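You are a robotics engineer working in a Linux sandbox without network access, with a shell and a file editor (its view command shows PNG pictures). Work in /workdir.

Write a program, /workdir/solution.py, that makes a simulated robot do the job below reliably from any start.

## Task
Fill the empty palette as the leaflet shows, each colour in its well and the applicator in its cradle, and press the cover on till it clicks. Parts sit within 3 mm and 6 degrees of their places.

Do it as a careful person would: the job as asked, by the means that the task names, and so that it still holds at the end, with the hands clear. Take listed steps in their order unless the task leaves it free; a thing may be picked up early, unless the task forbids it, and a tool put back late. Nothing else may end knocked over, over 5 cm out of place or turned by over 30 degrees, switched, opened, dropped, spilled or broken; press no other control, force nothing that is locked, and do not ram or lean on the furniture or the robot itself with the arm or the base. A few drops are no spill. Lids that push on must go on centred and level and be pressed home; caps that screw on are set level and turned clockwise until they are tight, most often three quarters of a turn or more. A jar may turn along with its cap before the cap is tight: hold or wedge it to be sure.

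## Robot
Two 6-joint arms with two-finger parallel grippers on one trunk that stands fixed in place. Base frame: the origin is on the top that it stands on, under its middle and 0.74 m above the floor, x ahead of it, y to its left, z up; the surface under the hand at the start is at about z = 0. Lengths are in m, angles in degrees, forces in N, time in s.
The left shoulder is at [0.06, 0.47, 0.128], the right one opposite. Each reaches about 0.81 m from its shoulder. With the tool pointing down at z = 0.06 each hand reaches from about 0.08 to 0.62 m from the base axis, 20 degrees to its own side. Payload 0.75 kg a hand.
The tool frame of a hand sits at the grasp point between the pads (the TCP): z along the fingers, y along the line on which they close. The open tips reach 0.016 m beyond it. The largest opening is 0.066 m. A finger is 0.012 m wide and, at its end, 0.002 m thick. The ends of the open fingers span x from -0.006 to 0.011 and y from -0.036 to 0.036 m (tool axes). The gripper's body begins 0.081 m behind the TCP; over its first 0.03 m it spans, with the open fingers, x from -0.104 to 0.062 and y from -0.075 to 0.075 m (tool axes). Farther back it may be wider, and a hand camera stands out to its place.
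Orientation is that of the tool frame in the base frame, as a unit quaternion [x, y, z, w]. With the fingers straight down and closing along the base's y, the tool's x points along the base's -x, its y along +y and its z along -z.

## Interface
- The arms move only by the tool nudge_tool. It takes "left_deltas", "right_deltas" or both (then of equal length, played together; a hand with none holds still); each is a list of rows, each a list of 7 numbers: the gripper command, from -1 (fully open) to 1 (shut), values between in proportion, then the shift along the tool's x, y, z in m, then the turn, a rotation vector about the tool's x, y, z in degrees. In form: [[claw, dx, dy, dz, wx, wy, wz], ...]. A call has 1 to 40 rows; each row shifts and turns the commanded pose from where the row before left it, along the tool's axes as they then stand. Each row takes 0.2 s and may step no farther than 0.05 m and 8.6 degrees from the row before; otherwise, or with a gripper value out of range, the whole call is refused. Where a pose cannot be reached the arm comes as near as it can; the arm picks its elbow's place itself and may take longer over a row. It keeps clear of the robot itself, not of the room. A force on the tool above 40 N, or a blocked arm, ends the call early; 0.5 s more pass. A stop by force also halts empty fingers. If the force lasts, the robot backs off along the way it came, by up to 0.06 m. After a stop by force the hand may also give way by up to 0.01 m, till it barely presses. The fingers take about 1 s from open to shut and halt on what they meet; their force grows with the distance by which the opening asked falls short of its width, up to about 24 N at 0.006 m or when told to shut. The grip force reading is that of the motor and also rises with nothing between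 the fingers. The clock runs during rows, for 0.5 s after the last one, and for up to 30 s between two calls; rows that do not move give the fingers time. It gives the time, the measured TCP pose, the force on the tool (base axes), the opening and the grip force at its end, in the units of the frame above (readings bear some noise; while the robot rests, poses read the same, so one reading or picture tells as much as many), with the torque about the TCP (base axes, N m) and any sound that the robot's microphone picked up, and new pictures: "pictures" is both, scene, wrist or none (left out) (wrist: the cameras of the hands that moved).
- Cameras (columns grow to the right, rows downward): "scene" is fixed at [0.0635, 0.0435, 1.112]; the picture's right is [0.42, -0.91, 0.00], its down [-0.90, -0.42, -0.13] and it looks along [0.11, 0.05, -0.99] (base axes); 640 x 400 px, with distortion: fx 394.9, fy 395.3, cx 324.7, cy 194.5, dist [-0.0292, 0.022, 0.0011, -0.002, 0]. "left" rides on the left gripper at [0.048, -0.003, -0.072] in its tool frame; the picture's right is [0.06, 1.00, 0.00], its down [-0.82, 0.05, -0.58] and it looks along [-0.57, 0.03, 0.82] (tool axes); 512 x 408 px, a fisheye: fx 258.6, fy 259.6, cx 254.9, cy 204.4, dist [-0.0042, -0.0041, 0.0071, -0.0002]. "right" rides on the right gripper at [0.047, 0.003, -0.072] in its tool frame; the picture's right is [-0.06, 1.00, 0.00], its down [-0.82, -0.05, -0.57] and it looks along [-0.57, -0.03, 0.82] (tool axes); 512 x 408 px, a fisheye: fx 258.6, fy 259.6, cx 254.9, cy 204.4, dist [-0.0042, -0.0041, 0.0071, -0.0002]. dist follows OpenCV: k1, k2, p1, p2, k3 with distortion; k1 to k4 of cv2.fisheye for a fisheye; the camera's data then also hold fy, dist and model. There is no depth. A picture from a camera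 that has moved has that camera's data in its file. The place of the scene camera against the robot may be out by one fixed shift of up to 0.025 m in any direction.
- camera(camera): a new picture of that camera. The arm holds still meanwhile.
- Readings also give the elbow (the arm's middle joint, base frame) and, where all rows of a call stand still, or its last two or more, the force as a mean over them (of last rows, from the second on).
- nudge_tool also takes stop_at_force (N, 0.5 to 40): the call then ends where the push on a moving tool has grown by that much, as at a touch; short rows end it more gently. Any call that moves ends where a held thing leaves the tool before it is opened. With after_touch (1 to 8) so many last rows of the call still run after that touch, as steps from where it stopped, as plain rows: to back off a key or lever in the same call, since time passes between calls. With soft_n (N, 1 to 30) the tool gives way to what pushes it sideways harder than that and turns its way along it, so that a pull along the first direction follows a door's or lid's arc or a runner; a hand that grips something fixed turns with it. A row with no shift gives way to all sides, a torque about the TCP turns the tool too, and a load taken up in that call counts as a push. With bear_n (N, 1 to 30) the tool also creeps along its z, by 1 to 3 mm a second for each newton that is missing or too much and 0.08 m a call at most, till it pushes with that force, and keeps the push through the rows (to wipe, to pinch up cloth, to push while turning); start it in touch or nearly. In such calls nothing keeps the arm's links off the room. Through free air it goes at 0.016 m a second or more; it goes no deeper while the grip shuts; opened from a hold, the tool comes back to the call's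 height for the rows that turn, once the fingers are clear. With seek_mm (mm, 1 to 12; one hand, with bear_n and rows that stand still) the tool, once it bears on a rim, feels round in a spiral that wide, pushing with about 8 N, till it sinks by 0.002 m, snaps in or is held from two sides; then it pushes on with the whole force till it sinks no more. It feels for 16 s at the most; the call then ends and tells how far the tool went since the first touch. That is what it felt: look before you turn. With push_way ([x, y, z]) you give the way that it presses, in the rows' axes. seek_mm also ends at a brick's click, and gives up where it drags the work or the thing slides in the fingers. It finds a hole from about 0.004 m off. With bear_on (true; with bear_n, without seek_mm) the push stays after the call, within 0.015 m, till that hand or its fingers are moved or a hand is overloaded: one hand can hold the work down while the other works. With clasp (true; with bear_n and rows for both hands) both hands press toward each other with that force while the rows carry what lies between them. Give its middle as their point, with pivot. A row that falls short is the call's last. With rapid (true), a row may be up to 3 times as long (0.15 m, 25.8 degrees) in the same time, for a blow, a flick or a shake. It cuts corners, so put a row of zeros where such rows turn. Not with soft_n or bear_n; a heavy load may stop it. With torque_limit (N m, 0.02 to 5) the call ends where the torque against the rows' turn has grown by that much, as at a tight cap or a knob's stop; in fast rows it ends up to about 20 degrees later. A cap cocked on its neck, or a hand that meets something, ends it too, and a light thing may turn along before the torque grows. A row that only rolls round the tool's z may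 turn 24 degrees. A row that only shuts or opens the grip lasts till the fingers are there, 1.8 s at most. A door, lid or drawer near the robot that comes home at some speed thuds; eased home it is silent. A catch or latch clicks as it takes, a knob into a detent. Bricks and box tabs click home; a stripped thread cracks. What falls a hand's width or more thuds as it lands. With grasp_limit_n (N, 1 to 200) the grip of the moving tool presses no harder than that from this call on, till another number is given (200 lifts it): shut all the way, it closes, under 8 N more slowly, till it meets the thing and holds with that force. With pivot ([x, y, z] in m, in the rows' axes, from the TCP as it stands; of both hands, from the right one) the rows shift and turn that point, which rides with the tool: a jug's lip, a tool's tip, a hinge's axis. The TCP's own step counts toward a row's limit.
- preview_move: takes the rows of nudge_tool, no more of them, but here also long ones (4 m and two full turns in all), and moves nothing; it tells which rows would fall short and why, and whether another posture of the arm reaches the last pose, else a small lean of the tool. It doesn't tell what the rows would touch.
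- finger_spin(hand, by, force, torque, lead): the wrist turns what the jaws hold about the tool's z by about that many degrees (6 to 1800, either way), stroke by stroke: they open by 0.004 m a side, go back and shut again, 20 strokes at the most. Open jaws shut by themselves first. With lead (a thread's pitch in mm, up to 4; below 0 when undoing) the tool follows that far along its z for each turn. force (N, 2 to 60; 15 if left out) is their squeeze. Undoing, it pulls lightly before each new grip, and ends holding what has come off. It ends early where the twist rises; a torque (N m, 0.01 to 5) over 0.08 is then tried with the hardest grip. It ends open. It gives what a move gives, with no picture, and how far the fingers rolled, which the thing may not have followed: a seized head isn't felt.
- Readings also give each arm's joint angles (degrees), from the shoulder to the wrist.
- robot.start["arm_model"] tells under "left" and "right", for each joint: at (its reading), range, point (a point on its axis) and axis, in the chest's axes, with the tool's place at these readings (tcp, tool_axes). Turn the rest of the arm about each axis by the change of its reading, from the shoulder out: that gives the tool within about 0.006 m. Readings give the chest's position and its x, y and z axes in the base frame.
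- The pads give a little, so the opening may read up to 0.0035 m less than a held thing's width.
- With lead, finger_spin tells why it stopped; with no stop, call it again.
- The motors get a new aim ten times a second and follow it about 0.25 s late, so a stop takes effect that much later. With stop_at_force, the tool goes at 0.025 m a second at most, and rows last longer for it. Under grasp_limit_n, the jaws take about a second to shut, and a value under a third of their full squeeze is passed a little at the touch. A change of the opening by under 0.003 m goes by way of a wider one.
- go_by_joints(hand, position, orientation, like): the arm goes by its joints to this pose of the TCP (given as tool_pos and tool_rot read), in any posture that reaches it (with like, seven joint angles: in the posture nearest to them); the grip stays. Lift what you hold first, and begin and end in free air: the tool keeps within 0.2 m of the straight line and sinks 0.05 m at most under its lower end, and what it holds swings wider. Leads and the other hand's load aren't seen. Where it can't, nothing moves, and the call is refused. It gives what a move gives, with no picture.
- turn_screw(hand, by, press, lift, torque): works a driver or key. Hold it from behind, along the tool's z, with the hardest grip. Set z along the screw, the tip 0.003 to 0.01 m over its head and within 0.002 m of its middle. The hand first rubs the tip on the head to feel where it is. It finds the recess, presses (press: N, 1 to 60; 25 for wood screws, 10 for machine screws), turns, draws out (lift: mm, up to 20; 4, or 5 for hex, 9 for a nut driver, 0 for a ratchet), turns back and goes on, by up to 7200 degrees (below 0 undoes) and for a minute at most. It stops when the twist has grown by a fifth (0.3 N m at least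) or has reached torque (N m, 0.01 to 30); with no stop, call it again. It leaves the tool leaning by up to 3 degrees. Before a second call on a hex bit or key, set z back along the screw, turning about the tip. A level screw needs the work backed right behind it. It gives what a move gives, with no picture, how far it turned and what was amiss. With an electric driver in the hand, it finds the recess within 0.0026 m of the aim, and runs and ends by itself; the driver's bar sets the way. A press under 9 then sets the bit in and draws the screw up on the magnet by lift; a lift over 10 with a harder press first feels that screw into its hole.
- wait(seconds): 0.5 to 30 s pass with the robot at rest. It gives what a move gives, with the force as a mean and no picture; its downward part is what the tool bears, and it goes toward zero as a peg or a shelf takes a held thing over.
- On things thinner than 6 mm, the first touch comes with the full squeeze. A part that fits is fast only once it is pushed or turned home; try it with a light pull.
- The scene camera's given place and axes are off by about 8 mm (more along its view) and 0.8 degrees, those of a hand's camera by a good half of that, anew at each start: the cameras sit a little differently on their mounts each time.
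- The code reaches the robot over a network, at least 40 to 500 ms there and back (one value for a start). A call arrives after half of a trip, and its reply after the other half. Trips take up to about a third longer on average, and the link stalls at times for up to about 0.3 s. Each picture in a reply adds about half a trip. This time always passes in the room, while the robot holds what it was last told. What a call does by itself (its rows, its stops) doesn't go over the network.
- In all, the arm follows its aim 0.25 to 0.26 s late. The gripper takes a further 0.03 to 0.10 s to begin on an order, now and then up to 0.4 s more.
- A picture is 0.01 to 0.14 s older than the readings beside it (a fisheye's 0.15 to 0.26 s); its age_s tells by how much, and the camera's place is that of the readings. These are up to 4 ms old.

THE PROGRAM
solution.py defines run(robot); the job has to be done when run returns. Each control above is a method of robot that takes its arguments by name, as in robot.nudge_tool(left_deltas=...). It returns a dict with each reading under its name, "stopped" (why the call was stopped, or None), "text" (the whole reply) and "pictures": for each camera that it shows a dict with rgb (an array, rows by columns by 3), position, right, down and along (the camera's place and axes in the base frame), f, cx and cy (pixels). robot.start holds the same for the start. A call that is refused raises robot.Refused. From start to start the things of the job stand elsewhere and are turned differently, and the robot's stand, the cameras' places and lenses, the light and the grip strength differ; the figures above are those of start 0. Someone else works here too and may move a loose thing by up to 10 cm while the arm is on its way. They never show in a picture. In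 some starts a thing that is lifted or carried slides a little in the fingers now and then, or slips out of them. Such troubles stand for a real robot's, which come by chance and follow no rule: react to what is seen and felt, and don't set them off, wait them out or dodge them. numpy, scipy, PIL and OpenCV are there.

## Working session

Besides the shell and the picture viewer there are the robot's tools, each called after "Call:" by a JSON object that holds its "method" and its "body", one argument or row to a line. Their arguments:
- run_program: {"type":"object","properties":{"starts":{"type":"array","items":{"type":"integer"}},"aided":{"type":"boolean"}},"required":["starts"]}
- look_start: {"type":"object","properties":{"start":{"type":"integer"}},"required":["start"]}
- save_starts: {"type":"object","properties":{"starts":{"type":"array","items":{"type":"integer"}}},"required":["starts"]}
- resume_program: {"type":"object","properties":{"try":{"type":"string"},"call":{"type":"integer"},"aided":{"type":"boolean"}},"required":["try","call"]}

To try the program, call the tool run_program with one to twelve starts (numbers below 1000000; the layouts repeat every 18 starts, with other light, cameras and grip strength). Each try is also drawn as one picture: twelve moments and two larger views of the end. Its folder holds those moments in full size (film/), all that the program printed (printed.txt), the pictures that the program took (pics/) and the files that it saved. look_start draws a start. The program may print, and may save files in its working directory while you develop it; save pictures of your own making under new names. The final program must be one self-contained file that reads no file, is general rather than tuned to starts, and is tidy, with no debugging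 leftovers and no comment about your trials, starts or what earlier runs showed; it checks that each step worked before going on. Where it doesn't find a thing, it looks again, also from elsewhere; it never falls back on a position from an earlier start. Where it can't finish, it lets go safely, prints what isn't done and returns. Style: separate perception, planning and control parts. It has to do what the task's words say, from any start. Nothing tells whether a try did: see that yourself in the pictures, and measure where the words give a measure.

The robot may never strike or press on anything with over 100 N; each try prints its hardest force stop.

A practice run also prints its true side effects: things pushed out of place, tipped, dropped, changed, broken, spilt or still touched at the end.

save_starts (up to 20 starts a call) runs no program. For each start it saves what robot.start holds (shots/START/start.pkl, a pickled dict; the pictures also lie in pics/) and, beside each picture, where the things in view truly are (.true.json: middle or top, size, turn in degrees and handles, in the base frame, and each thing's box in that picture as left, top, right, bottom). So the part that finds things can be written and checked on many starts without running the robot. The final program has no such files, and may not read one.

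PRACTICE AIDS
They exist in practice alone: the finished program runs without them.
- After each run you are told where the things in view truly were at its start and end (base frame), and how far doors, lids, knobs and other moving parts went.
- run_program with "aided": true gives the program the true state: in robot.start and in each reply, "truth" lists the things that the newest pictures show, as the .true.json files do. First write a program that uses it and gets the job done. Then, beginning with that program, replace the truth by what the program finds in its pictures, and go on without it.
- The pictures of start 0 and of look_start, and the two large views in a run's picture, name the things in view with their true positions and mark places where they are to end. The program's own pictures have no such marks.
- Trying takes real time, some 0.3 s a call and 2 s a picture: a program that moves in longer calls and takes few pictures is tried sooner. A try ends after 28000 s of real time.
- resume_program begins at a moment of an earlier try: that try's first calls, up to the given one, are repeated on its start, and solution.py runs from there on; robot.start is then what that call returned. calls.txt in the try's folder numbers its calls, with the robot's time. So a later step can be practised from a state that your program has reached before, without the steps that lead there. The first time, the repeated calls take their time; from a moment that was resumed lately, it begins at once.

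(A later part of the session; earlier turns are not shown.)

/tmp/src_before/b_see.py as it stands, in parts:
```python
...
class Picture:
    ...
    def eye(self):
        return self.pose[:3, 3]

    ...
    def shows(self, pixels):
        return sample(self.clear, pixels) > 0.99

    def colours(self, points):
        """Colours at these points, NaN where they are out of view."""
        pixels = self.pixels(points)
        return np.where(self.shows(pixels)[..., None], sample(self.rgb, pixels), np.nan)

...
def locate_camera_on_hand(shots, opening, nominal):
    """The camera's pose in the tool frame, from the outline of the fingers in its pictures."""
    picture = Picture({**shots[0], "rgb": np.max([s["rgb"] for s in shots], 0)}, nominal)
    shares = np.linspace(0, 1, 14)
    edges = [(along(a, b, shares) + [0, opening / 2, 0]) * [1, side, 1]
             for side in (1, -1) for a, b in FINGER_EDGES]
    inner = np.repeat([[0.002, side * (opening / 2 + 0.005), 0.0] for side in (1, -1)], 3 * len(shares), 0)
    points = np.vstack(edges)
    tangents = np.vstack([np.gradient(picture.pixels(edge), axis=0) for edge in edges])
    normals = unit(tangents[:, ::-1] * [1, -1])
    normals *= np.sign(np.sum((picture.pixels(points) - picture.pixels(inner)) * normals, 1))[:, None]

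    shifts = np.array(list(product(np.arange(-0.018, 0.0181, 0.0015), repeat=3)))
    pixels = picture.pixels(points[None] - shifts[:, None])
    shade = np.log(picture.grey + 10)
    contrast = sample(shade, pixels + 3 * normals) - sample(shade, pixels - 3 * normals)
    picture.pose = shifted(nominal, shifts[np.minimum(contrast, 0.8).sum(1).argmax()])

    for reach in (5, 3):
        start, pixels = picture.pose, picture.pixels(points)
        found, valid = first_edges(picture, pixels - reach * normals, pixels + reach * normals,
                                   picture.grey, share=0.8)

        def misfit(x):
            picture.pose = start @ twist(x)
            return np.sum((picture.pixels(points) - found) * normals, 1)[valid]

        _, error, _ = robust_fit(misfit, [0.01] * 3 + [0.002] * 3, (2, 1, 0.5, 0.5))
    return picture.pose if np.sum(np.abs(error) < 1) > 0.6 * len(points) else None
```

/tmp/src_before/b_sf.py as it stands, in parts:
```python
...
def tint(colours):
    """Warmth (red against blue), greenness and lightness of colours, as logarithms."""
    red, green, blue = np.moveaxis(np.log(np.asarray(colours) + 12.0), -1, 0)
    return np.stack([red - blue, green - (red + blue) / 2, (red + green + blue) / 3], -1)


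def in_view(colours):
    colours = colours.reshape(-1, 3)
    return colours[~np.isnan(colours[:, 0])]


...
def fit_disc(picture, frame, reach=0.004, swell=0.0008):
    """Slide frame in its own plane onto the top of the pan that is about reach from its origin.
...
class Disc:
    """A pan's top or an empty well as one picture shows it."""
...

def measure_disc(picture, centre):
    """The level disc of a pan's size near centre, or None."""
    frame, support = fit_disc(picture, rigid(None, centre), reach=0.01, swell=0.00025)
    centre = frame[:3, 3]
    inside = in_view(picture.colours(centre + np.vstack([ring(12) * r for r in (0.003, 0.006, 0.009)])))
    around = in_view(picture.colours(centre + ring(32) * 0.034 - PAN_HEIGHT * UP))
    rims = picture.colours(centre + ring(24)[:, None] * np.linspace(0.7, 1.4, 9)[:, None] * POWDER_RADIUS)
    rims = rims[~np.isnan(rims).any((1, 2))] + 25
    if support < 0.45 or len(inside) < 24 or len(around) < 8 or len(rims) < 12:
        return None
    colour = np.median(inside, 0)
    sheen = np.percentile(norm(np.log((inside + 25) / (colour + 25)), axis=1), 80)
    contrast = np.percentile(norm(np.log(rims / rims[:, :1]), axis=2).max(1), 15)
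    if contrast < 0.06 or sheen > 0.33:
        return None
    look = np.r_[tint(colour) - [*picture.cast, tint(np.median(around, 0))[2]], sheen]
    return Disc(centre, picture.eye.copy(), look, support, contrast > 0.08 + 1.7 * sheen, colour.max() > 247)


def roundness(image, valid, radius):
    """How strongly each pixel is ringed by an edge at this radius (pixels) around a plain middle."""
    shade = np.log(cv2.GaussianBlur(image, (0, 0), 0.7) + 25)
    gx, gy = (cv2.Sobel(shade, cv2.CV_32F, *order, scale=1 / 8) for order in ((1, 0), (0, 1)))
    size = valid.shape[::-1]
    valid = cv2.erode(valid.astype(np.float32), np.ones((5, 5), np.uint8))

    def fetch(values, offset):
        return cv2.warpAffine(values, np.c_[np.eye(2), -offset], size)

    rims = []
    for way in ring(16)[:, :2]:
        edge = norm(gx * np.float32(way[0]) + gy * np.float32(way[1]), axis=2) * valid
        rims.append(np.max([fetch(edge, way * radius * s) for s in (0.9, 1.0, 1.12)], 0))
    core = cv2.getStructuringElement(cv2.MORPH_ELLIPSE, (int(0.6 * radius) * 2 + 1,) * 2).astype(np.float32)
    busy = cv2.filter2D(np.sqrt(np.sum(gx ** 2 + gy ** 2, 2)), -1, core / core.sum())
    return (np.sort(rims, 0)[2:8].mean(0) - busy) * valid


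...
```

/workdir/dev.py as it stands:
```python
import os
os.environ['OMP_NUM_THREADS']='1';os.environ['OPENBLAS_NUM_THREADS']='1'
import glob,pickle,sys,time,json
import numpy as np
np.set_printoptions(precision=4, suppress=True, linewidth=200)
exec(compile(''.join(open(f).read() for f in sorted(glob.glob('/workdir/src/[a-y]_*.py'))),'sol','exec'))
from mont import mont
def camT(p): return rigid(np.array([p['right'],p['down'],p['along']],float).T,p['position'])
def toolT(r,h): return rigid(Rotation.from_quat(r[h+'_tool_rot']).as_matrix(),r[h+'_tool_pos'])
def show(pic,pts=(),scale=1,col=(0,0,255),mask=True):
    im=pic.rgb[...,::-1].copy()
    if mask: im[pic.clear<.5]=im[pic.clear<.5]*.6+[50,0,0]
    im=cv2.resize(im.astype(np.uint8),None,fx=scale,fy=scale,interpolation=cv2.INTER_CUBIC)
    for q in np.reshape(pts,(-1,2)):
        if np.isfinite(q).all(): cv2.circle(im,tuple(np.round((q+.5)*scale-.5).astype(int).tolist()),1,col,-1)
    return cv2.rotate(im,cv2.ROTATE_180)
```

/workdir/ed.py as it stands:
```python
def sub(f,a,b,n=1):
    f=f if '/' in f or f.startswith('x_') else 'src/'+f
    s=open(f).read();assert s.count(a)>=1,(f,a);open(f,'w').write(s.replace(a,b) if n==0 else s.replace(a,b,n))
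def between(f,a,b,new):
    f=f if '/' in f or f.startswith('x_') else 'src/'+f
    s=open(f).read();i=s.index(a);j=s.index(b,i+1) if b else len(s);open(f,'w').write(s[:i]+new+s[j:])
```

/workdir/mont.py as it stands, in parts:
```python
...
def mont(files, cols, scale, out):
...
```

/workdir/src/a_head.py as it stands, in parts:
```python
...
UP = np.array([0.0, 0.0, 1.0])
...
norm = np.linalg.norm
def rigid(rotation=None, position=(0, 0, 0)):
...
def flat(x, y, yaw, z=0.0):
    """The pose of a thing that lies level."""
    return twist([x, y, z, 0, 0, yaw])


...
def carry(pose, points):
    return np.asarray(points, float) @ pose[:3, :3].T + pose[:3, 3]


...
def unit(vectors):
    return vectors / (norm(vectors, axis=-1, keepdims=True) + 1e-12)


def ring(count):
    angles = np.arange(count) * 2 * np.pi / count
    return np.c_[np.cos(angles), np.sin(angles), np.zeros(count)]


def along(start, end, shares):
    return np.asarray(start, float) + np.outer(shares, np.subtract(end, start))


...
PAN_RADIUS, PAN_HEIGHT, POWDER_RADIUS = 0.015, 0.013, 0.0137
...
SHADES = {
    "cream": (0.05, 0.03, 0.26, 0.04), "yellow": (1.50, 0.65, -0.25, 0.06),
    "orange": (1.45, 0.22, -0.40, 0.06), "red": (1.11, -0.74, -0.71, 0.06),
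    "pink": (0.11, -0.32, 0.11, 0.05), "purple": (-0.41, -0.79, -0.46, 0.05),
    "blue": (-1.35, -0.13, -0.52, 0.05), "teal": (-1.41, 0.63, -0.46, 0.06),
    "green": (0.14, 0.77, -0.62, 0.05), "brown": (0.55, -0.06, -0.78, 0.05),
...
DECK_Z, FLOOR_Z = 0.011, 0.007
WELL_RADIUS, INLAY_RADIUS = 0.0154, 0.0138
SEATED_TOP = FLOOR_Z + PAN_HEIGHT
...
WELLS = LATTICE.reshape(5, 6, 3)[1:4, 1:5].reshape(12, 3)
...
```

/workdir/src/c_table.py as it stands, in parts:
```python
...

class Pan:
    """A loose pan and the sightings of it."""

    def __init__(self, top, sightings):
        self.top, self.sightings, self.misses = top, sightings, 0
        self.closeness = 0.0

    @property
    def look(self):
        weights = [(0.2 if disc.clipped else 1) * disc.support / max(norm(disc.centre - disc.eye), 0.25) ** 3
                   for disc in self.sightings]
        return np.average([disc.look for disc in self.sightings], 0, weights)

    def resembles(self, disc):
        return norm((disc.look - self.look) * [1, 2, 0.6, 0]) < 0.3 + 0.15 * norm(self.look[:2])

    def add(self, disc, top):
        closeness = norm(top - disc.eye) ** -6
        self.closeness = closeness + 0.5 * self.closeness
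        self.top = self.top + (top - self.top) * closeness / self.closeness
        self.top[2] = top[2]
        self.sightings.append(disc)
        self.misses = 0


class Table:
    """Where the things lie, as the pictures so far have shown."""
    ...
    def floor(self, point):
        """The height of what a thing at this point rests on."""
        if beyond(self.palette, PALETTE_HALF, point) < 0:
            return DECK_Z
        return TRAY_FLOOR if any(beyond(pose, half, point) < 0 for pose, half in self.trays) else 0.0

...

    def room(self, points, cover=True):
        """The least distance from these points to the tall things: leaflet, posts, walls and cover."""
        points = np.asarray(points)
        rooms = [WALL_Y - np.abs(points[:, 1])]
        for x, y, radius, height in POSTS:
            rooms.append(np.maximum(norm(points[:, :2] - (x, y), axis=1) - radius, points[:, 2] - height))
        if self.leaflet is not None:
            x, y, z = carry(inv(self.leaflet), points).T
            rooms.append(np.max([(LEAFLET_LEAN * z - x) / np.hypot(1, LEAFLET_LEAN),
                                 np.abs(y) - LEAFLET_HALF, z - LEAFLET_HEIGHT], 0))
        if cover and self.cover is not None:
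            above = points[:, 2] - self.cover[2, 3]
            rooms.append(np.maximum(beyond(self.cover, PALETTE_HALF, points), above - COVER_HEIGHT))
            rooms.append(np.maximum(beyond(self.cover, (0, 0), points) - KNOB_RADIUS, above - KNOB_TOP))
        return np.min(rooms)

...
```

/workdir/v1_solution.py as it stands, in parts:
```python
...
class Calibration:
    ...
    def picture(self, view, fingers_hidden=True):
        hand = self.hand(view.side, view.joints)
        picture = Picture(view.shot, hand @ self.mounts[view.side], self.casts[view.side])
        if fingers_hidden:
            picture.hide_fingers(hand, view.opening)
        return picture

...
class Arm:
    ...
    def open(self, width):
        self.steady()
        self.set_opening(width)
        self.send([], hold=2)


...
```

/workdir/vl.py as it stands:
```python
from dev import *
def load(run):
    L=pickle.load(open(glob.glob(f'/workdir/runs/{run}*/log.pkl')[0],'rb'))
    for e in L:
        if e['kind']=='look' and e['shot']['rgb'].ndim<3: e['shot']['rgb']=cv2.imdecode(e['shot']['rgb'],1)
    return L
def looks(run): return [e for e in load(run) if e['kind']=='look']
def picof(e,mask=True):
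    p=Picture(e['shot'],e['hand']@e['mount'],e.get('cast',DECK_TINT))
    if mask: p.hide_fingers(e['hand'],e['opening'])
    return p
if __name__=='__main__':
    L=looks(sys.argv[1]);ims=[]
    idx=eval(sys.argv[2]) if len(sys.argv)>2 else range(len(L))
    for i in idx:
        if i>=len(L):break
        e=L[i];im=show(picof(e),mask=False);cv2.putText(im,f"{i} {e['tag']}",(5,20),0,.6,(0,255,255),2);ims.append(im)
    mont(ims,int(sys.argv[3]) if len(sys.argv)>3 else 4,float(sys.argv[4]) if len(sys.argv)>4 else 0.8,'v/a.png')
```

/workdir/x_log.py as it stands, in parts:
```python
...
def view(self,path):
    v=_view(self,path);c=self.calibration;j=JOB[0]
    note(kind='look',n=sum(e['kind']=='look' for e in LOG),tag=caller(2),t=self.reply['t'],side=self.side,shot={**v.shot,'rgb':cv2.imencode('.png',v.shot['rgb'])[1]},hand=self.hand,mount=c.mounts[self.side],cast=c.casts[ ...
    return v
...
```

```bash
cd /workdir && cp -r src src_v1 && cat > src/b_v.py <<'E'

# ----------------------------------------------------------------------------------------------
# Perception: a pan that has fallen and may lie any way round
# ----------------------------------------------------------------------------------------------

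def resting_height(axes):
    """How high a pan's middle lies over what it stands on, for these directions of its axis."""
    return PAN_RADIUS * norm(axes[..., :2], axis=-1) + PAN_HEIGHT / 2 * np.abs(axes[..., 2])


def all_axes():
    """Directions, evenly spread, of the axis of a pan whose two faces are not told apart."""
    leans = np.radians([0, 22, 45, 67, 90])
    axes = [ring(count) * np.sin(lean) + np.cos(lean) * UP for lean, count in zip(leans, (1, 6, 11, 15, 20))]
    return np.vstack(axes)[:-10]


class Edges:
    """A picture's edges, sorted into eight directions, without those along the known outlines.

    Each pixel tells how clearly it lies within slack (pixels) of an edge; it is zero where that is unknown.
    """
    ANGLES = np.radians(np.r_[0:360:18, -72:73:18, 90, 90, -90, -90])[:, None]
    LEVELS = np.r_[[0.5] * 20, [-0.5] * 9, 0.2, -0.2, 0.2, -0.2][:, None]

    def __init__(self, picture, known, slack):
        self.picture = picture
        gx, gy = colour_gradients(picture.rgb)
        across = np.array([norm(gx * x + gy * y, axis=2) for x, y, _ in ring(16)[:8].astype(np.float32)])
        clutter = cv2.GaussianBlur(across.max(0), (0, 0), 3) + 0.01
        marks = np.tanh(2 * np.maximum((across - np.roll(across, 4, 0)) / clutter - 0.6, 0))
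        self.maps = np.array([cv2.GaussianBlur(cv2.dilate(mark, np.ones((slack, slack))), (0, 0), 0.2 + 0.3 * slack)
                              for mark in marks]) - 0.3
        explained = np.zeros(picture.grey.shape, np.uint8)
        for outline in known:
            width = 0.003 * picture.focal[0] / norm(outline[0] - picture.eye) + slack
            cv2.polylines(explained, [np.round(picture.pixels(outline)).astype(np.int32)], True, 1, int(width))
        self.maps = np.where(explained, np.minimum(self.maps, 0), self.maps) * picture.clear

    def contours(self, middle, axes):
        """Pixels on the visible edges of a pan, from that of its middle, and the edges' directions."""
        towards = unit(self.picture.eye - middle)
        axes = (axes * np.where(axes @ towards < 0, -1, 1)[:, None])[:, None]
        near = unit(towards - (axes @ towards)[..., None] * axes)
        aside, cos, sin = np.cross(axes, near), np.cos(self.ANGLES), np.sin(self.ANGLES)
        points = middle + self.LEVELS * PAN_HEIGHT * axes + 0.97 * PAN_RADIUS * (cos * near + sin * aside)
        tangents = np.where(np.abs(self.LEVELS) < 0.5, axes, cos * aside - sin * near)
        pixels = self.picture.pixels(points)
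        dx, dy = np.moveaxis(self.picture.pixels(points + 1e-4 * tangents) - pixels, -1, 0)
        return pixels - self.picture.pixels(middle), np.round(np.arctan2(dx, -dy) * 8 / np.pi).astype(int) % 8

    def rate(self, middles, axes):
        """Weighted scores for a pan at each of some nearby middles with each axis, and the weights."""
        around, pixels = middles.mean(0), self.picture.pixels(middles)
        weights = self.picture.shows(pixels)[:, None] * (0.2 / norm(around - self.picture.eye)) ** 2
        if weights.max() < 0.2:
            return np.zeros((len(middles), len(axes))), 0 * weights
        offsets, ways = self.contours(around, axes)
        x, y = np.moveaxis(np.round(pixels[:, None, None] + offsets).astype(np.int32), -1, 0)
        _, rows, columns = self.maps.shape
        return weights * self.maps[ways, y.clip(0, rows - 1), x.clip(0, columns - 1)].mean(2), weights


def best_lie(edges, middles, axes, penalties=0.0):
    """The score, middle and axis of the pan that these pictures' edges bear out best."""
    scores, weights = zip(*(view.rate(middles, axes) for view in edges))
    scores = sum(scores) / (sum(weights) + 0.7) - np.reshape(penalties, (-1, 1))
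    middle, axis = np.unravel_index(scores.argmax(), scores.shape)
    return scores[middle, axis], middles[middle], axes[axis]


def fit_lie(pictures, known, around):
    """Like best_lie, from close pictures of a pan that lies near around."""
    edges = [Edges(picture, known, 3) for picture in pictures]
    score, middle, axis = best_lie(edges, around + grid(0.002, 4, 4, 3), all_axes())
    for step, turn in ((0.001, 0.12), (0.0005, 0.05)):
        across = unit(np.cross(axis, [1.0, 2.0, 0.5]))
        axes = unit(axis + grid(turn, 2, 2) @ [across, np.cross(axis, across), axis])
        score, middle, axis = best_lie(edges, middle + grid(step, 3, 3, 3), axes)
    return score, middle, axis


def face_looks(pictures, middle, axis):
    """The looks of the face of a pan to which axis points, from the pictures that show it."""
    across = unit(np.cross(axis, [1.0, 2.0, 0.5]))
    face = rigid(np.c_[across, np.cross(axis, across), axis], middle + PAN_HEIGHT / 2 * axis)
    looks = [disc_look(picture, face) for picture in pictures if unit(picture.eye - middle) @ axis > 0.25]
    return [look for look in looks if look is not None]
E
cat > /tmp/e.py <<'E'
from ed import *
sub('src/a_head.py','''def along(start''','''def grid(step, nx, ny, nz=0):
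    """Points around the origin, so many steps to either side along each axis."""
    return step * np.array(list(product(*(range(-n, n + 1) for n in (nx, ny, nz)))), float)


def along(start''')
sub('src/b_see.py','np.array(list(product(np.arange(-0.018, 0.0181, 0.0015), repeat=3)))','grid(0.0015, 12, 12, 12)')
between('src/b_sf.py','def measure_disc(','def roundness(','''def disc_look(picture, frame):
    """The look, as in SHADES, of the face of a pan around frame's origin; None if too little shows."""
    inside = in_view(picture.colours(carry(frame, np.vstack([ring(12) * r for r in (0.003, 0.006, 0.009)]))))
    around = in_view(picture.colours(frame[:3, 3] + ring(32) * 0.034 - PAN_HEIGHT * UP))
    if len(inside) < 24 or len(around) < 8:
        return None
    colour = np.median(inside, 0)
    sheen = np.percentile(norm(np.log((inside + 25) / (colour + 25)), axis=1), 80)
    return np.r_[tint(colour) - [*picture.cast, tint(np.median(around, 0))[2]], sheen]


def measure_disc(picture, centre):
    """The level disc of a pan's size near centre, or None."""
    frame, support = fit_disc(picture, rigid(None, centre), reach=0.01, swell=0.00025)
    centre, look = frame[:3, 3], disc_look(picture, frame)
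    rims = picture.colours(centre + ring(24)[:, None] * np.linspace(0.7, 1.4, 9)[:, None] * POWDER_RADIUS)
    rims = rims[~np.isnan(rims).any((1, 2))] + 25
    if support < 0.45 or look is None or len(rims) < 12:
        return None
    contrast = np.percentile(norm(np.log(rims / rims[:, :1]), axis=2).max(1), 15)
    if contrast < 0.06 or look[3] > 0.33:
        return None
    clipped = np.median(rims[:, 0] - 25, 0).max() > 247
    return Disc(centre, picture.eye.copy(), look, support, contrast > 0.08 + 1.7 * look[3], clipped)


def colour_gradients(image):
    shade = np.log(cv2.GaussianBlur(image, (0, 0), 0.7) + 25)
    return [cv2.Sobel(shade, cv2.CV_32F, *order, scale=1 / 8) for order in ((1, 0), (0, 1))]


''')
sub('src/b_sf.py','''    shade = np.log(cv2.GaussianBlur(image, (0, 0), 0.7) + 25)
    gx, gy = (cv2.Sobel(shade, cv2.CV_32F, *order, scale=1 / 8) for order in ((1, 0), (0, 1)))
    size''','''    gx, gy = colour_gradients(image)
    size''')
sub('src/c_table.py','''    def room(self, points, cover=True):''','''    def well_outlines(self):
        """The circles that show of each well and of the pan in it."""
        return [carry(self.palette, well + radius * ring(24) + z * UP) for well, full in zip(WELLS, self.filled)
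                for radius, z in ((WELL_RADIUS, DECK_Z), (POWDER_RADIUS, SEATED_TOP if full else FLOOR_Z))]

    def fallen_pans(self, pictures, tiles, others):
        """The middles of what looks like a pan lying any way round, the likeliest first.

        tiles are the middles of the squares to be searched, others the places of pans that do not count.
        """
        edges, axes, found = [Edges(picture, self.well_outlines(), 3) for picture in pictures], all_axes(), []
        for tile, z in product(tiles, np.arange(0.006, 0.031, 0.004)):
            middles = tile + grid(TILE / 9, 4, 4) + z * UP
            middles = middles[norm(middles[:, None, :2] - others[:, :2], axis=2).min(1, initial=1) > 0.018]
            resting = np.abs(z - self.floor(tile) - resting_height(axes)) < 0.009
            if len(middles) and resting.any() and self.room([tile], cover=False) > 0:
                found.append(best_lie(edges, middles, axes[resting]))
        places = []
        for score, middle, _ in sorted(found, key=lambda lie: -lie[0]):
            if score > 0.04 and all(norm((middle - place)[:2]) > 0.015 for place in places):
                places.append(middle)
        return places

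    def room(self, points, cover=True):''')
sub('src/c_table.py','''class Pan:
''','''TILE = 0.03


class Pan:
''')
E
PYTHONPATH=. python /tmp/e.py; cat > n4.py <<'E'
from vl import *
S=pickle.load(open('strays.pkl','rb'))
class Cal:
    pass
def table_of(e):
    c=Cal();c.palette=flat(*e['state'][:3]);t=Table(c);t.contents=['x' if f else None for f in e['filled']];return t
_b=best_lie;SC={}
def best_lie(*a):
    r=_b(*a);SC[tuple(r[1])]=max(r[0],SC.get(tuple(r[1]),-1));return r
import dev;dev.best_lie=best_lie
for s in S:
    if len(s['looks'])<20: continue
    c=np.array(s['t']['centre'])
    for mode in('sear','surv'):
        t0=time.time();L=[e for e in s['looks'] if e['tag'].startswith(mode)][:3 if mode=='sear' else 16]
        if len(L)<3: continue
        t=table_of(L[-1]);pics=[picof(e) for e in L]
        others=np.array([x['centre'] for n,x in s['truth'].items() if 'pan' in n and 'tray' not in n and not n.startswith(s['shade']) and x['centre'][2]<.012])
        r=t.fallen_pans(pics,c*[1,1,0]+[.011,-.017,0]+grid(TILE,4,4),others)
        rank=[i for i,f in enumerate(r) if norm((f-c)[:2])<.012]
        print(s['run'][-3:],s['shade'],s['t']['tilt'],mode,'rank',rank[:1],[(f'{SC[tuple(f)]:.2f}',((f-c)*1e3).round().astype(int).tolist()) for f in r[:3]],f'{time.time()-t0:.0f}s')
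E
python n4.py
```

```text
115 pink 26 sear rank [1] [('0.15', [-89, 83, 10]), ('0.13', [-2, 0, -6]), ('0.12', [128, -54, 10])] 2s
115 pink 26 surv rank [0] [('0.23', [1, 0, -2]), ('0.07', [74, -100, 6]), ('0.06', [24, 113, 2])] 7s
115 black 180 sear rank [1] [('0.28', [31, -44, -1]), ('0.21', [-2, 0, -1]), ('0.16', [81, -150, 3])] 3s
115 black 180 surv rank [0] [('0.29', [-2, 0, 3]), ('0.23', [31, -47, 7]), ('0.12', [54, 83, 11])] 8s
117 yellow 24 sear rank [0] [('0.30', [-2, -4, -2]), ('0.23', [-86, -107, 18]), ('0.22', [-92, -84, 10])] 3s
117 red 92 sear rank [21] [('0.25', [-116, 56, 8]), ('0.19', [-89, 76, -16]), ('0.17', [-92, 53, 0])] 3s
117 red 92 surv rank [35] [('0.21', [94, -34, 0]), ('0.20', [118, -14, 0]), ('0.19', [-86, 70, -12])] 10s
117 brown 180 sear rank [0] [('0.18', [1, 0, -1]), ('0.17', [128, -40, 3]), ('0.14', [128, -57, 11])] 2s
117 brown 180 surv rank [0] [('0.31', [-2, 0, -1]), ('0.07', [78, -144, 11]), ('0.05', [121, -37, 3])] 10s
118 yellow 92 sear rank [11] [('0.19', [-49, -127, 3]), ('0.18', [-72, -64, 3]), ('0.12', [124, -124, -5])] 2s
118 yellow 92 surv rank [0] [('0.13', [-2, 0, -1]), ('0.10', [-29, 83, -9]), ('0.09', [-29, 6, -9])] 8s
118 pink 92 sear rank [] [('0.17', [144, 86, -4]), ('0.16', [141, 103, 0]), ('0.16', [138, 56, 0])] 3s
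118 pink 92 surv rank [] [('0.16', [138, -24, 0]), ('0.16', [68, -37, -4]), ('0.16', [68, -4, -4])] 12s
118 brown 180 sear rank [0] [('0.41', [-2, -4, 7]), ('0.13', [114, -27, 11]), ('0.12', [68, 23, 15])] 3s
118 brown 180 surv rank [0] [('0.36', [-6, 0, -1]), ('0.09', [-2, -107, 11]), ('0.09', [21, -34, 11])] 12s
208 brown 180 sear rank [16] [('0.28', [54, -117, 4]), ('0.26', [84, -127, -4]), ('0.23', [118, -147, -4])] 3s
208 brown 180 surv rank [28] [('0.23', [18, -130, -4]), ('0.22', [-9, -130, -4]), ('0.20', [34, -130, 8])] 12s
209 purple 92 sear rank [0] [('0.18', [-9, -4, -1]), ('0.18', [124, 26, 3]), ('0.15', [88, -90, -5])] 4s
209 purple 92 surv rank [1] [('0.14', [121, -120, -9]), ('0.16', [-9, -4, -5]), ('0.08', [114, -150, 7])] 13s
115 blue 18 sear rank [0] [('0.17', [-2, 0, 4]), ('0.17', [8, 13, -8]), ('0.15', [128, -124, 8])] 3s
115 blue 18 surv rank [0] [('0.24', [-2, 0, 4]), ('0.17', [64, -150, 8]), ('0.13', [74, -120, -4])] 7s
116 green 15 sear rank [] [('0.09', [-29, -120, -8]), ('0.08', [118, -144, 8]), ('0.08', [124, -127, 4])] 1s
116 green 15 surv rank [0] [('0.35', [8, 0, -8]), ('0.15', [111, -50, 4]), ('0.15', [124, -107, 0])] 7s
```

```bash
cd /workdir && cat > n5.py <<'E'
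from vl import *
S=pickle.load(open('strays.pkl','rb'))
class Cal: pass
def table_of(e):
    c=Cal();c.palette=flat(*e['state'][:3]);t=Table(c);t.contents=['x' if f else None for f in e['filled']];return t
ims=[]
for k,idx,fp in((3,[1,2,3],[[-116,56,8],[-89,76,-16],[94,-34,0]]),(9,[1,2,3],[[54,-117,4],[84,-127,-4],[18,-130,-4]])):
    s=S[k];c=np.array(s['t']['centre'])
    for i in idx:
        e=s['looks'][i];p=picof(e);E=Edges(p,table_of(e).well_outlines(),3)
        im=np.clip(p.rgb[...,::-1]*.6,0,255);im[...,2]+=np.clip(E.maps.max(0),0,1)*200;im=np.clip(im,0,255).astype(np.uint8)
        for o in table_of(e).well_outlines(): cv2.polylines(im,[np.round(p.pixels(o)).astype(np.int32)],True,(0,255,0),1)
        for q in p.pixels(c+np.array(fp)/1e3): cv2.circle(im,tuple(q.astype(int).tolist()),3,(255,255,0),-1)
        ims.append(im)
mont(ims,3,1,'v/a.png')
E
python n5.py
```

```text
(no output)
```

View /workdir/v/a.png

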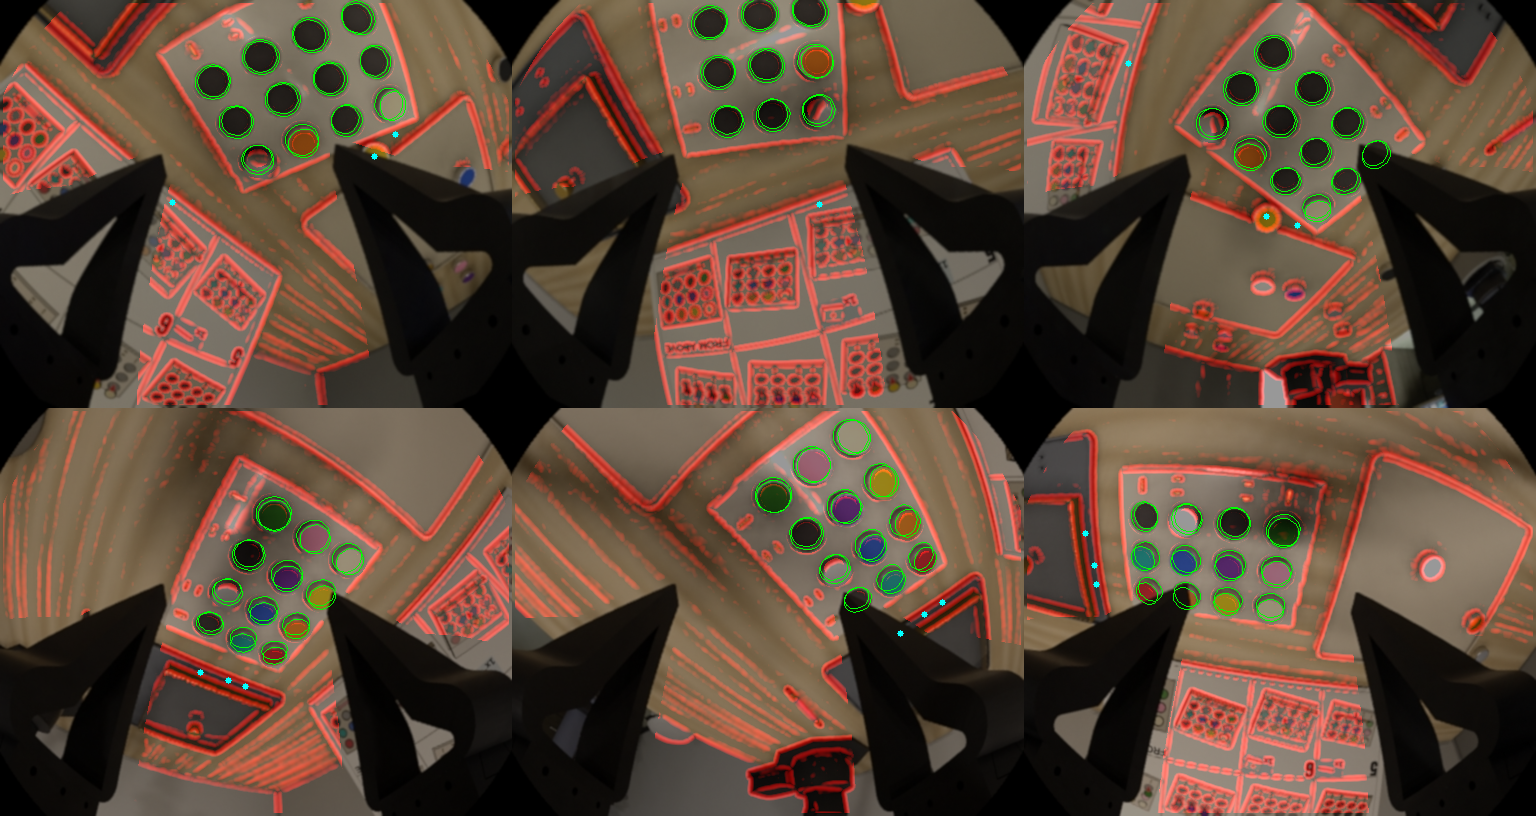

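```bash
cd /workdir && ls && wc -l src/*.py && cat build.py && cat src/a_head.py
```

```text
D.pkl
Ts.pkl
Ts2.pkl
build.py
cov.py
cov2.py
covers.pkl
cyl.py
dev.py
e1.py
e2.py
ed.py
explib.py
g1.py
g2.py
g3.py
g4.py
g5.py
g6.py
g7.py
geo.py
h1.py
h10.py
h11.py
h12.py
h2.py
h3.py
h4.py
h5.py
h6.py
h7.py
h8.py
h9.py
i1.py
i2.py
i3.py
j1.py
j2.py
j3.py
k1.py
k2.py
k3.py
k4.py
k5.py
k6.py
k7.py
k8.py
m1.py
m10.py
m11.py
m12.py
m13.py
m14.py
m2.py
m3.py
m4.py
m5.py
m6.py
m7.py
m8.py
m9.py
mk.sh
mont.py
n1.py
n2.py
n3.py
n4.py
n5.py
pics
plot.py
runs
shots
solution.py
src
src_old
src_v1
start0
strays.pkl
t1.py
t2.py
t3.py
t4.py
trk.py
trk2.py
truth.py
v
v1_solution.py
vl.py
x1.py
x2.py
x3.py
x_log.py
x_test.py
x_tip.py
   209 src/a_head.py
   137 src/b_see.py
   268 src/b_sf.py
    77 src/b_t.py
    88 src/b_u.py
    88 src/b_v.py
   174 src/c_model.py
   203 src/c_table.py
   175 src/c_tparts.py
   276 src/d_plan.py
   138 src/e_control.py
   339 src/f_job.py
  2172 total
import glob,sys
parts=sorted(glob.glob('/workdir/src/[a-y]_*.py'))+sys.argv[1:]
open('/workdir/solution.py','w').write('\n'.join(open(f).read() for f in parts))
"""Fill an eyeshadow palette as its leaflet shows, add the applicator and press the cover on.

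The arms are soft and their readings are off by centimetres, so every grasp and every placing is
steered by the hand cameras. The palette doubles as the target on which the arms are calibrated.

Parts: geometry, the kit's dimensions, perception, planning, control, the job.
Lengths are in metres; angles are in radians unless a name or comment says degrees.
"""
from dataclasses import dataclass
from functools import cached_property
from itertools import product

import cv2
import numpy as np
from scipy.ndimage import gaussian_filter1d
from scipy.optimize import linear_sum_assignment
from scipy.spatial.transform import Rotation

# ----------------------------------------------------------------------------------------------
# Geometry
# ----------------------------------------------------------------------------------------------

UP = np.array([0.0, 0.0, 1.0])
inv = np.linalg.inv
norm = np.linalg.norm


def rigid(rotation=None, position=(0, 0, 0)):
    pose = np.eye(4)
    if rotation is not None:
        left, _, right = np.linalg.svd(rotation)
        pose[:3, :3] = left @ right
    pose[:3, 3] = position
    return pose


def twist(vector):
    """The pose with shift vector[:3] and rotation vector vector[3:]."""
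    pose = np.eye(4)
    pose[:3, :3] = cv2.Rodrigues(np.array(vector[3:6], float))[0]
    pose[:3, 3] = vector[:3]
    return pose


def untwist(pose):
    return np.r_[pose[:3, 3], Rotation.from_matrix(pose[:3, :3]).as_rotvec()]


def flat(x, y, yaw, z=0.0):
    """The pose of a thing that lies level."""
    return twist([x, y, z, 0, 0, yaw])


def shifted(pose, shift):
    return twist([*shift, 0, 0, 0]) @ pose


def carry(pose, points):
    return np.asarray(points, float) @ pose[:3, :3].T + pose[:3, 3]


def gap(goal, pose):
    """Shift and rotation vector, in base axes, that lead from pose to goal."""
    turn = Rotation.from_matrix(goal[:3, :3] @ pose[:3, :3].T).as_rotvec()
    return np.r_[goal[:3, 3] - pose[:3, 3], turn]


def far_apart(pose, other):
    """Whether two sightings of a thing differ, seen from above, by more than the cameras' errors."""
    return norm(gap(pose, other) * [1, 1, 0, 0, 0, 0.05]) > 0.015


def heading(vector):
    return np.arctan2(vector[1], vector[0])


def wrap(angle, period=2 * np.pi):
    return (angle + period / 2) % period - period / 2


def level(pose, z):
    """The pose laid flat at height z."""
    return flat(*pose[:2, 3], heading(pose[:3, 0]), z)


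def unit(vectors):
    return vectors / (norm(vectors, axis=-1, keepdims=True) + 1e-12)


def ring(count):
    angles = np.arange(count) * 2 * np.pi / count
    return np.c_[np.cos(angles), np.sin(angles), np.zeros(count)]


def grid(step, nx, ny, nz=0):
    """Points around the origin, so many steps to either side along each axis."""
    return step * np.array(list(product(*(range(-n, n + 1) for n in (nx, ny, nz)))), float)


def along(start, end, shares):
    return np.asarray(start, float) + np.outer(shares, np.subtract(end, start))


def at_height(eye, point, z):
    """Where the line of sight from eye through point meets the height z."""
    return eye + (point - eye) * (z - eye[2]) / (point[2] - eye[2])


def triangulate(first_eye, first, eye, point):
    """The place on the line of sight to point that also lies on an earlier one, near point's height."""
    apart, higher = (at_height(eye, point, z) - at_height(first_eye, first, z) for z in point[2] + np.array([0, 1]))
    slope = higher - apart
    return at_height(eye, point, point[2] - slope @ apart / (slope @ slope + 0.15))


def rectangle(half, spacing=0.003):
    """Points along the outline of a level rectangle around the origin."""
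    corners = np.array([[1, 1, 0], [-1, 1, 0], [-1, -1, 0], [1, -1, 0]]) * [*half, 0]
    return np.vstack([along(a, b, np.linspace(0, 1, int(norm(b - a) / spacing) + 1, endpoint=False))
                      for a, b in zip(corners, np.roll(corners, -1, 0))])


def beyond(pose, half, points):
    """How far points lie outside the rectangle around pose, seen from above; below zero inside."""
    outside = np.abs(carry(inv(pose), points)[..., :2]) - half
    return norm(np.maximum(outside, 0), axis=-1) + np.minimum(outside.max(-1), 0)


def jacobian(function, x, step=1e-6):
    value = function(x)
    return value, np.stack([(function(x + step * e) - value) / step for e in np.eye(len(x))], 1)


def robust_fit(residuals, spread, scales):
    """Gauss-Newton from zero with Cauchy weights, one step for each of the scales.

    spread is the prior deviation of each parameter. Gives the parameters, the residuals and
    the information matrix.
    """
    prior = np.diag(1.0 / np.square(spread))
    x = np.zeros(len(spread))
    for scale in scales:
        error, slope = jacobian(residuals, x)
        weighted = slope / (1 + (error / scale) ** 2)[:, None] / scale ** 2
        information = slope.T @ weighted + prior
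        x = x - np.linalg.solve(information, weighted.T @ error + prior @ x)
    return x, residuals(x), information


# ----------------------------------------------------------------------------------------------
# Dimensions of the kit and of the hand
# ----------------------------------------------------------------------------------------------

PAN_RADIUS, PAN_HEIGHT, POWDER_RADIUS = 0.015, 0.013, 0.0137
TRAY_FLOOR, TRAY_RIM, RIM_WIDTH = 0.004, 0.010, 0.005
PAN_TRAY_HALF, COVER_TRAY_HALF = np.array([0.125, 0.125]), np.array([0.120, 0.125])

# The looks of the shades: warmth and greenness against the palette's deck, lightness against
# the table around, and sheen.
SHADES = {
    "cream": (0.05, 0.03, 0.26, 0.04), "yellow": (1.50, 0.65, -0.25, 0.06),
    "orange": (1.45, 0.22, -0.40, 0.06), "red": (1.11, -0.74, -0.71, 0.06),
    "pink": (0.11, -0.32, 0.11, 0.05), "purple": (-0.41, -0.79, -0.46, 0.05),
    "blue": (-1.35, -0.13, -0.52, 0.05), "teal": (-1.41, 0.63, -0.46, 0.06),
    "green": (0.14, 0.77, -0.62, 0.05), "brown": (0.55, -0.06, -0.78, 0.05),
    "grey": (-0.15, -0.02, -0.09, 0.04), "black": (-0.09, -0.02, -1.23, 0.06),
    "white": (-0.13, -0.02, 0.29, 0.03), "gold": (1.58, 0.58, -0.61, 0.20)}
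DECK_TINT = (0.17, 0.013)

# The palette's frame: origin under its middle, x along the rows, the cradle towards -y.
# The wells are numbered in reading order, which is also the order of the leaflet's steps.
DECK_Z, FLOOR_Z = 0.011, 0.007
WELL_RADIUS, INLAY_RADIUS = 0.0154, 0.0138
SEATED_TOP = FLOOR_Z + PAN_HEIGHT
LATTICE = np.array([[(column - 1.5) * 0.046, 0.0103 + (1 - row) * 0.042, 0.0]
                    for row in range(-1, 4) for column in range(-1, 5)])
WELLS = LATTICE.reshape(5, 6, 3)[1:4, 1:5].reshape(12, 3)
BETWEEN_WELLS = (WELLS[[0, 1, 2, 4, 5, 6]] + WELLS[[5, 6, 7, 9, 10, 11]]) / 2
PALETTE_HALF = np.array([0.100, 0.082])
CRADLE, CRADLE_AXIS_Z = np.array([0.0, -0.0645, 0.0]), 0.0165

APPLICATOR_RADIUS, HANDLE_LENGTH, APPLICATOR_LENGTH = 0.0045, 0.078, 0.130

# The cover's frame: origin in the middle of its lower edge, x along its length.
COVER_WALL, FRAME_HEIGHT, COVER_HEIGHT, COVER_SEAT_Z = 0.003, 0.017, 0.019, 0.005
KNOB_RADIUS, KNOB_MIDDLE, KNOB_TOP = 0.010, 0.030, 0.040

# The leaflet leans back by LEAFLET_LEAN for each unit of height.
LEAFLET_HALF, LEAFLET_HEIGHT, LEAFLET_LEAN = 0.21, 0.265, 0.5
# Its drawing of the palette from above: where on its face, how large, and how its inks differ
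# from the powders.
DRAWING_MIDDLE, DRAWING_SCALE = (0.151, 0.0685, 0.0), 0.45
PRINT_GAIN, PRINT_OFFSET = (1.5, 1.5, 1.4), (0.0, 0.01, 0.13)

# A hand's frame is the tool frame, moved along x to the middle of the fingertips.
TIP_X, TIP_Z, TIP_HALF_WIDTH = 0.0035, 0.016, 0.0054
# The edges that bound a finger as its camera sees it: hand's frame, y counted from the pad.
FINGER_EDGES = [((-0.0069, 0.0005, 0.012), (-0.0168, 0.0034, -0.013)),
                ((-0.0032, 0.0001, TIP_Z), (0.0032, 0.0, TIP_Z)),
                ((0.0060, 0.0008, 0.0128), (0.0107, 0.0103, -0.0096))]
FINGER_OUTLINE = [(0.0054, 0, TIP_Z), (-0.0054, 0, TIP_Z), (-0.040, 0.003, -0.070),
                  (-0.030, 0.080, -0.080), (0.018, 0.080, -0.040), (0.016, 0.028, -0.026),
                  (0.013, 0.015, -0.021)]
FULL_OPENING = 0.066

# The robot's own posts on the table (x, y, radius, height), and the walls to its sides.
POSTS = [(0.0, 0.0, 0.030, 2.0), (0.0, 0.0, 0.050, 0.04),
         *[(0.06, y, *size) for y in (0.47, -0.47) for size in ((0.070, 0.20), (0.108, 0.02))]]
WALL_Y = 0.555
```

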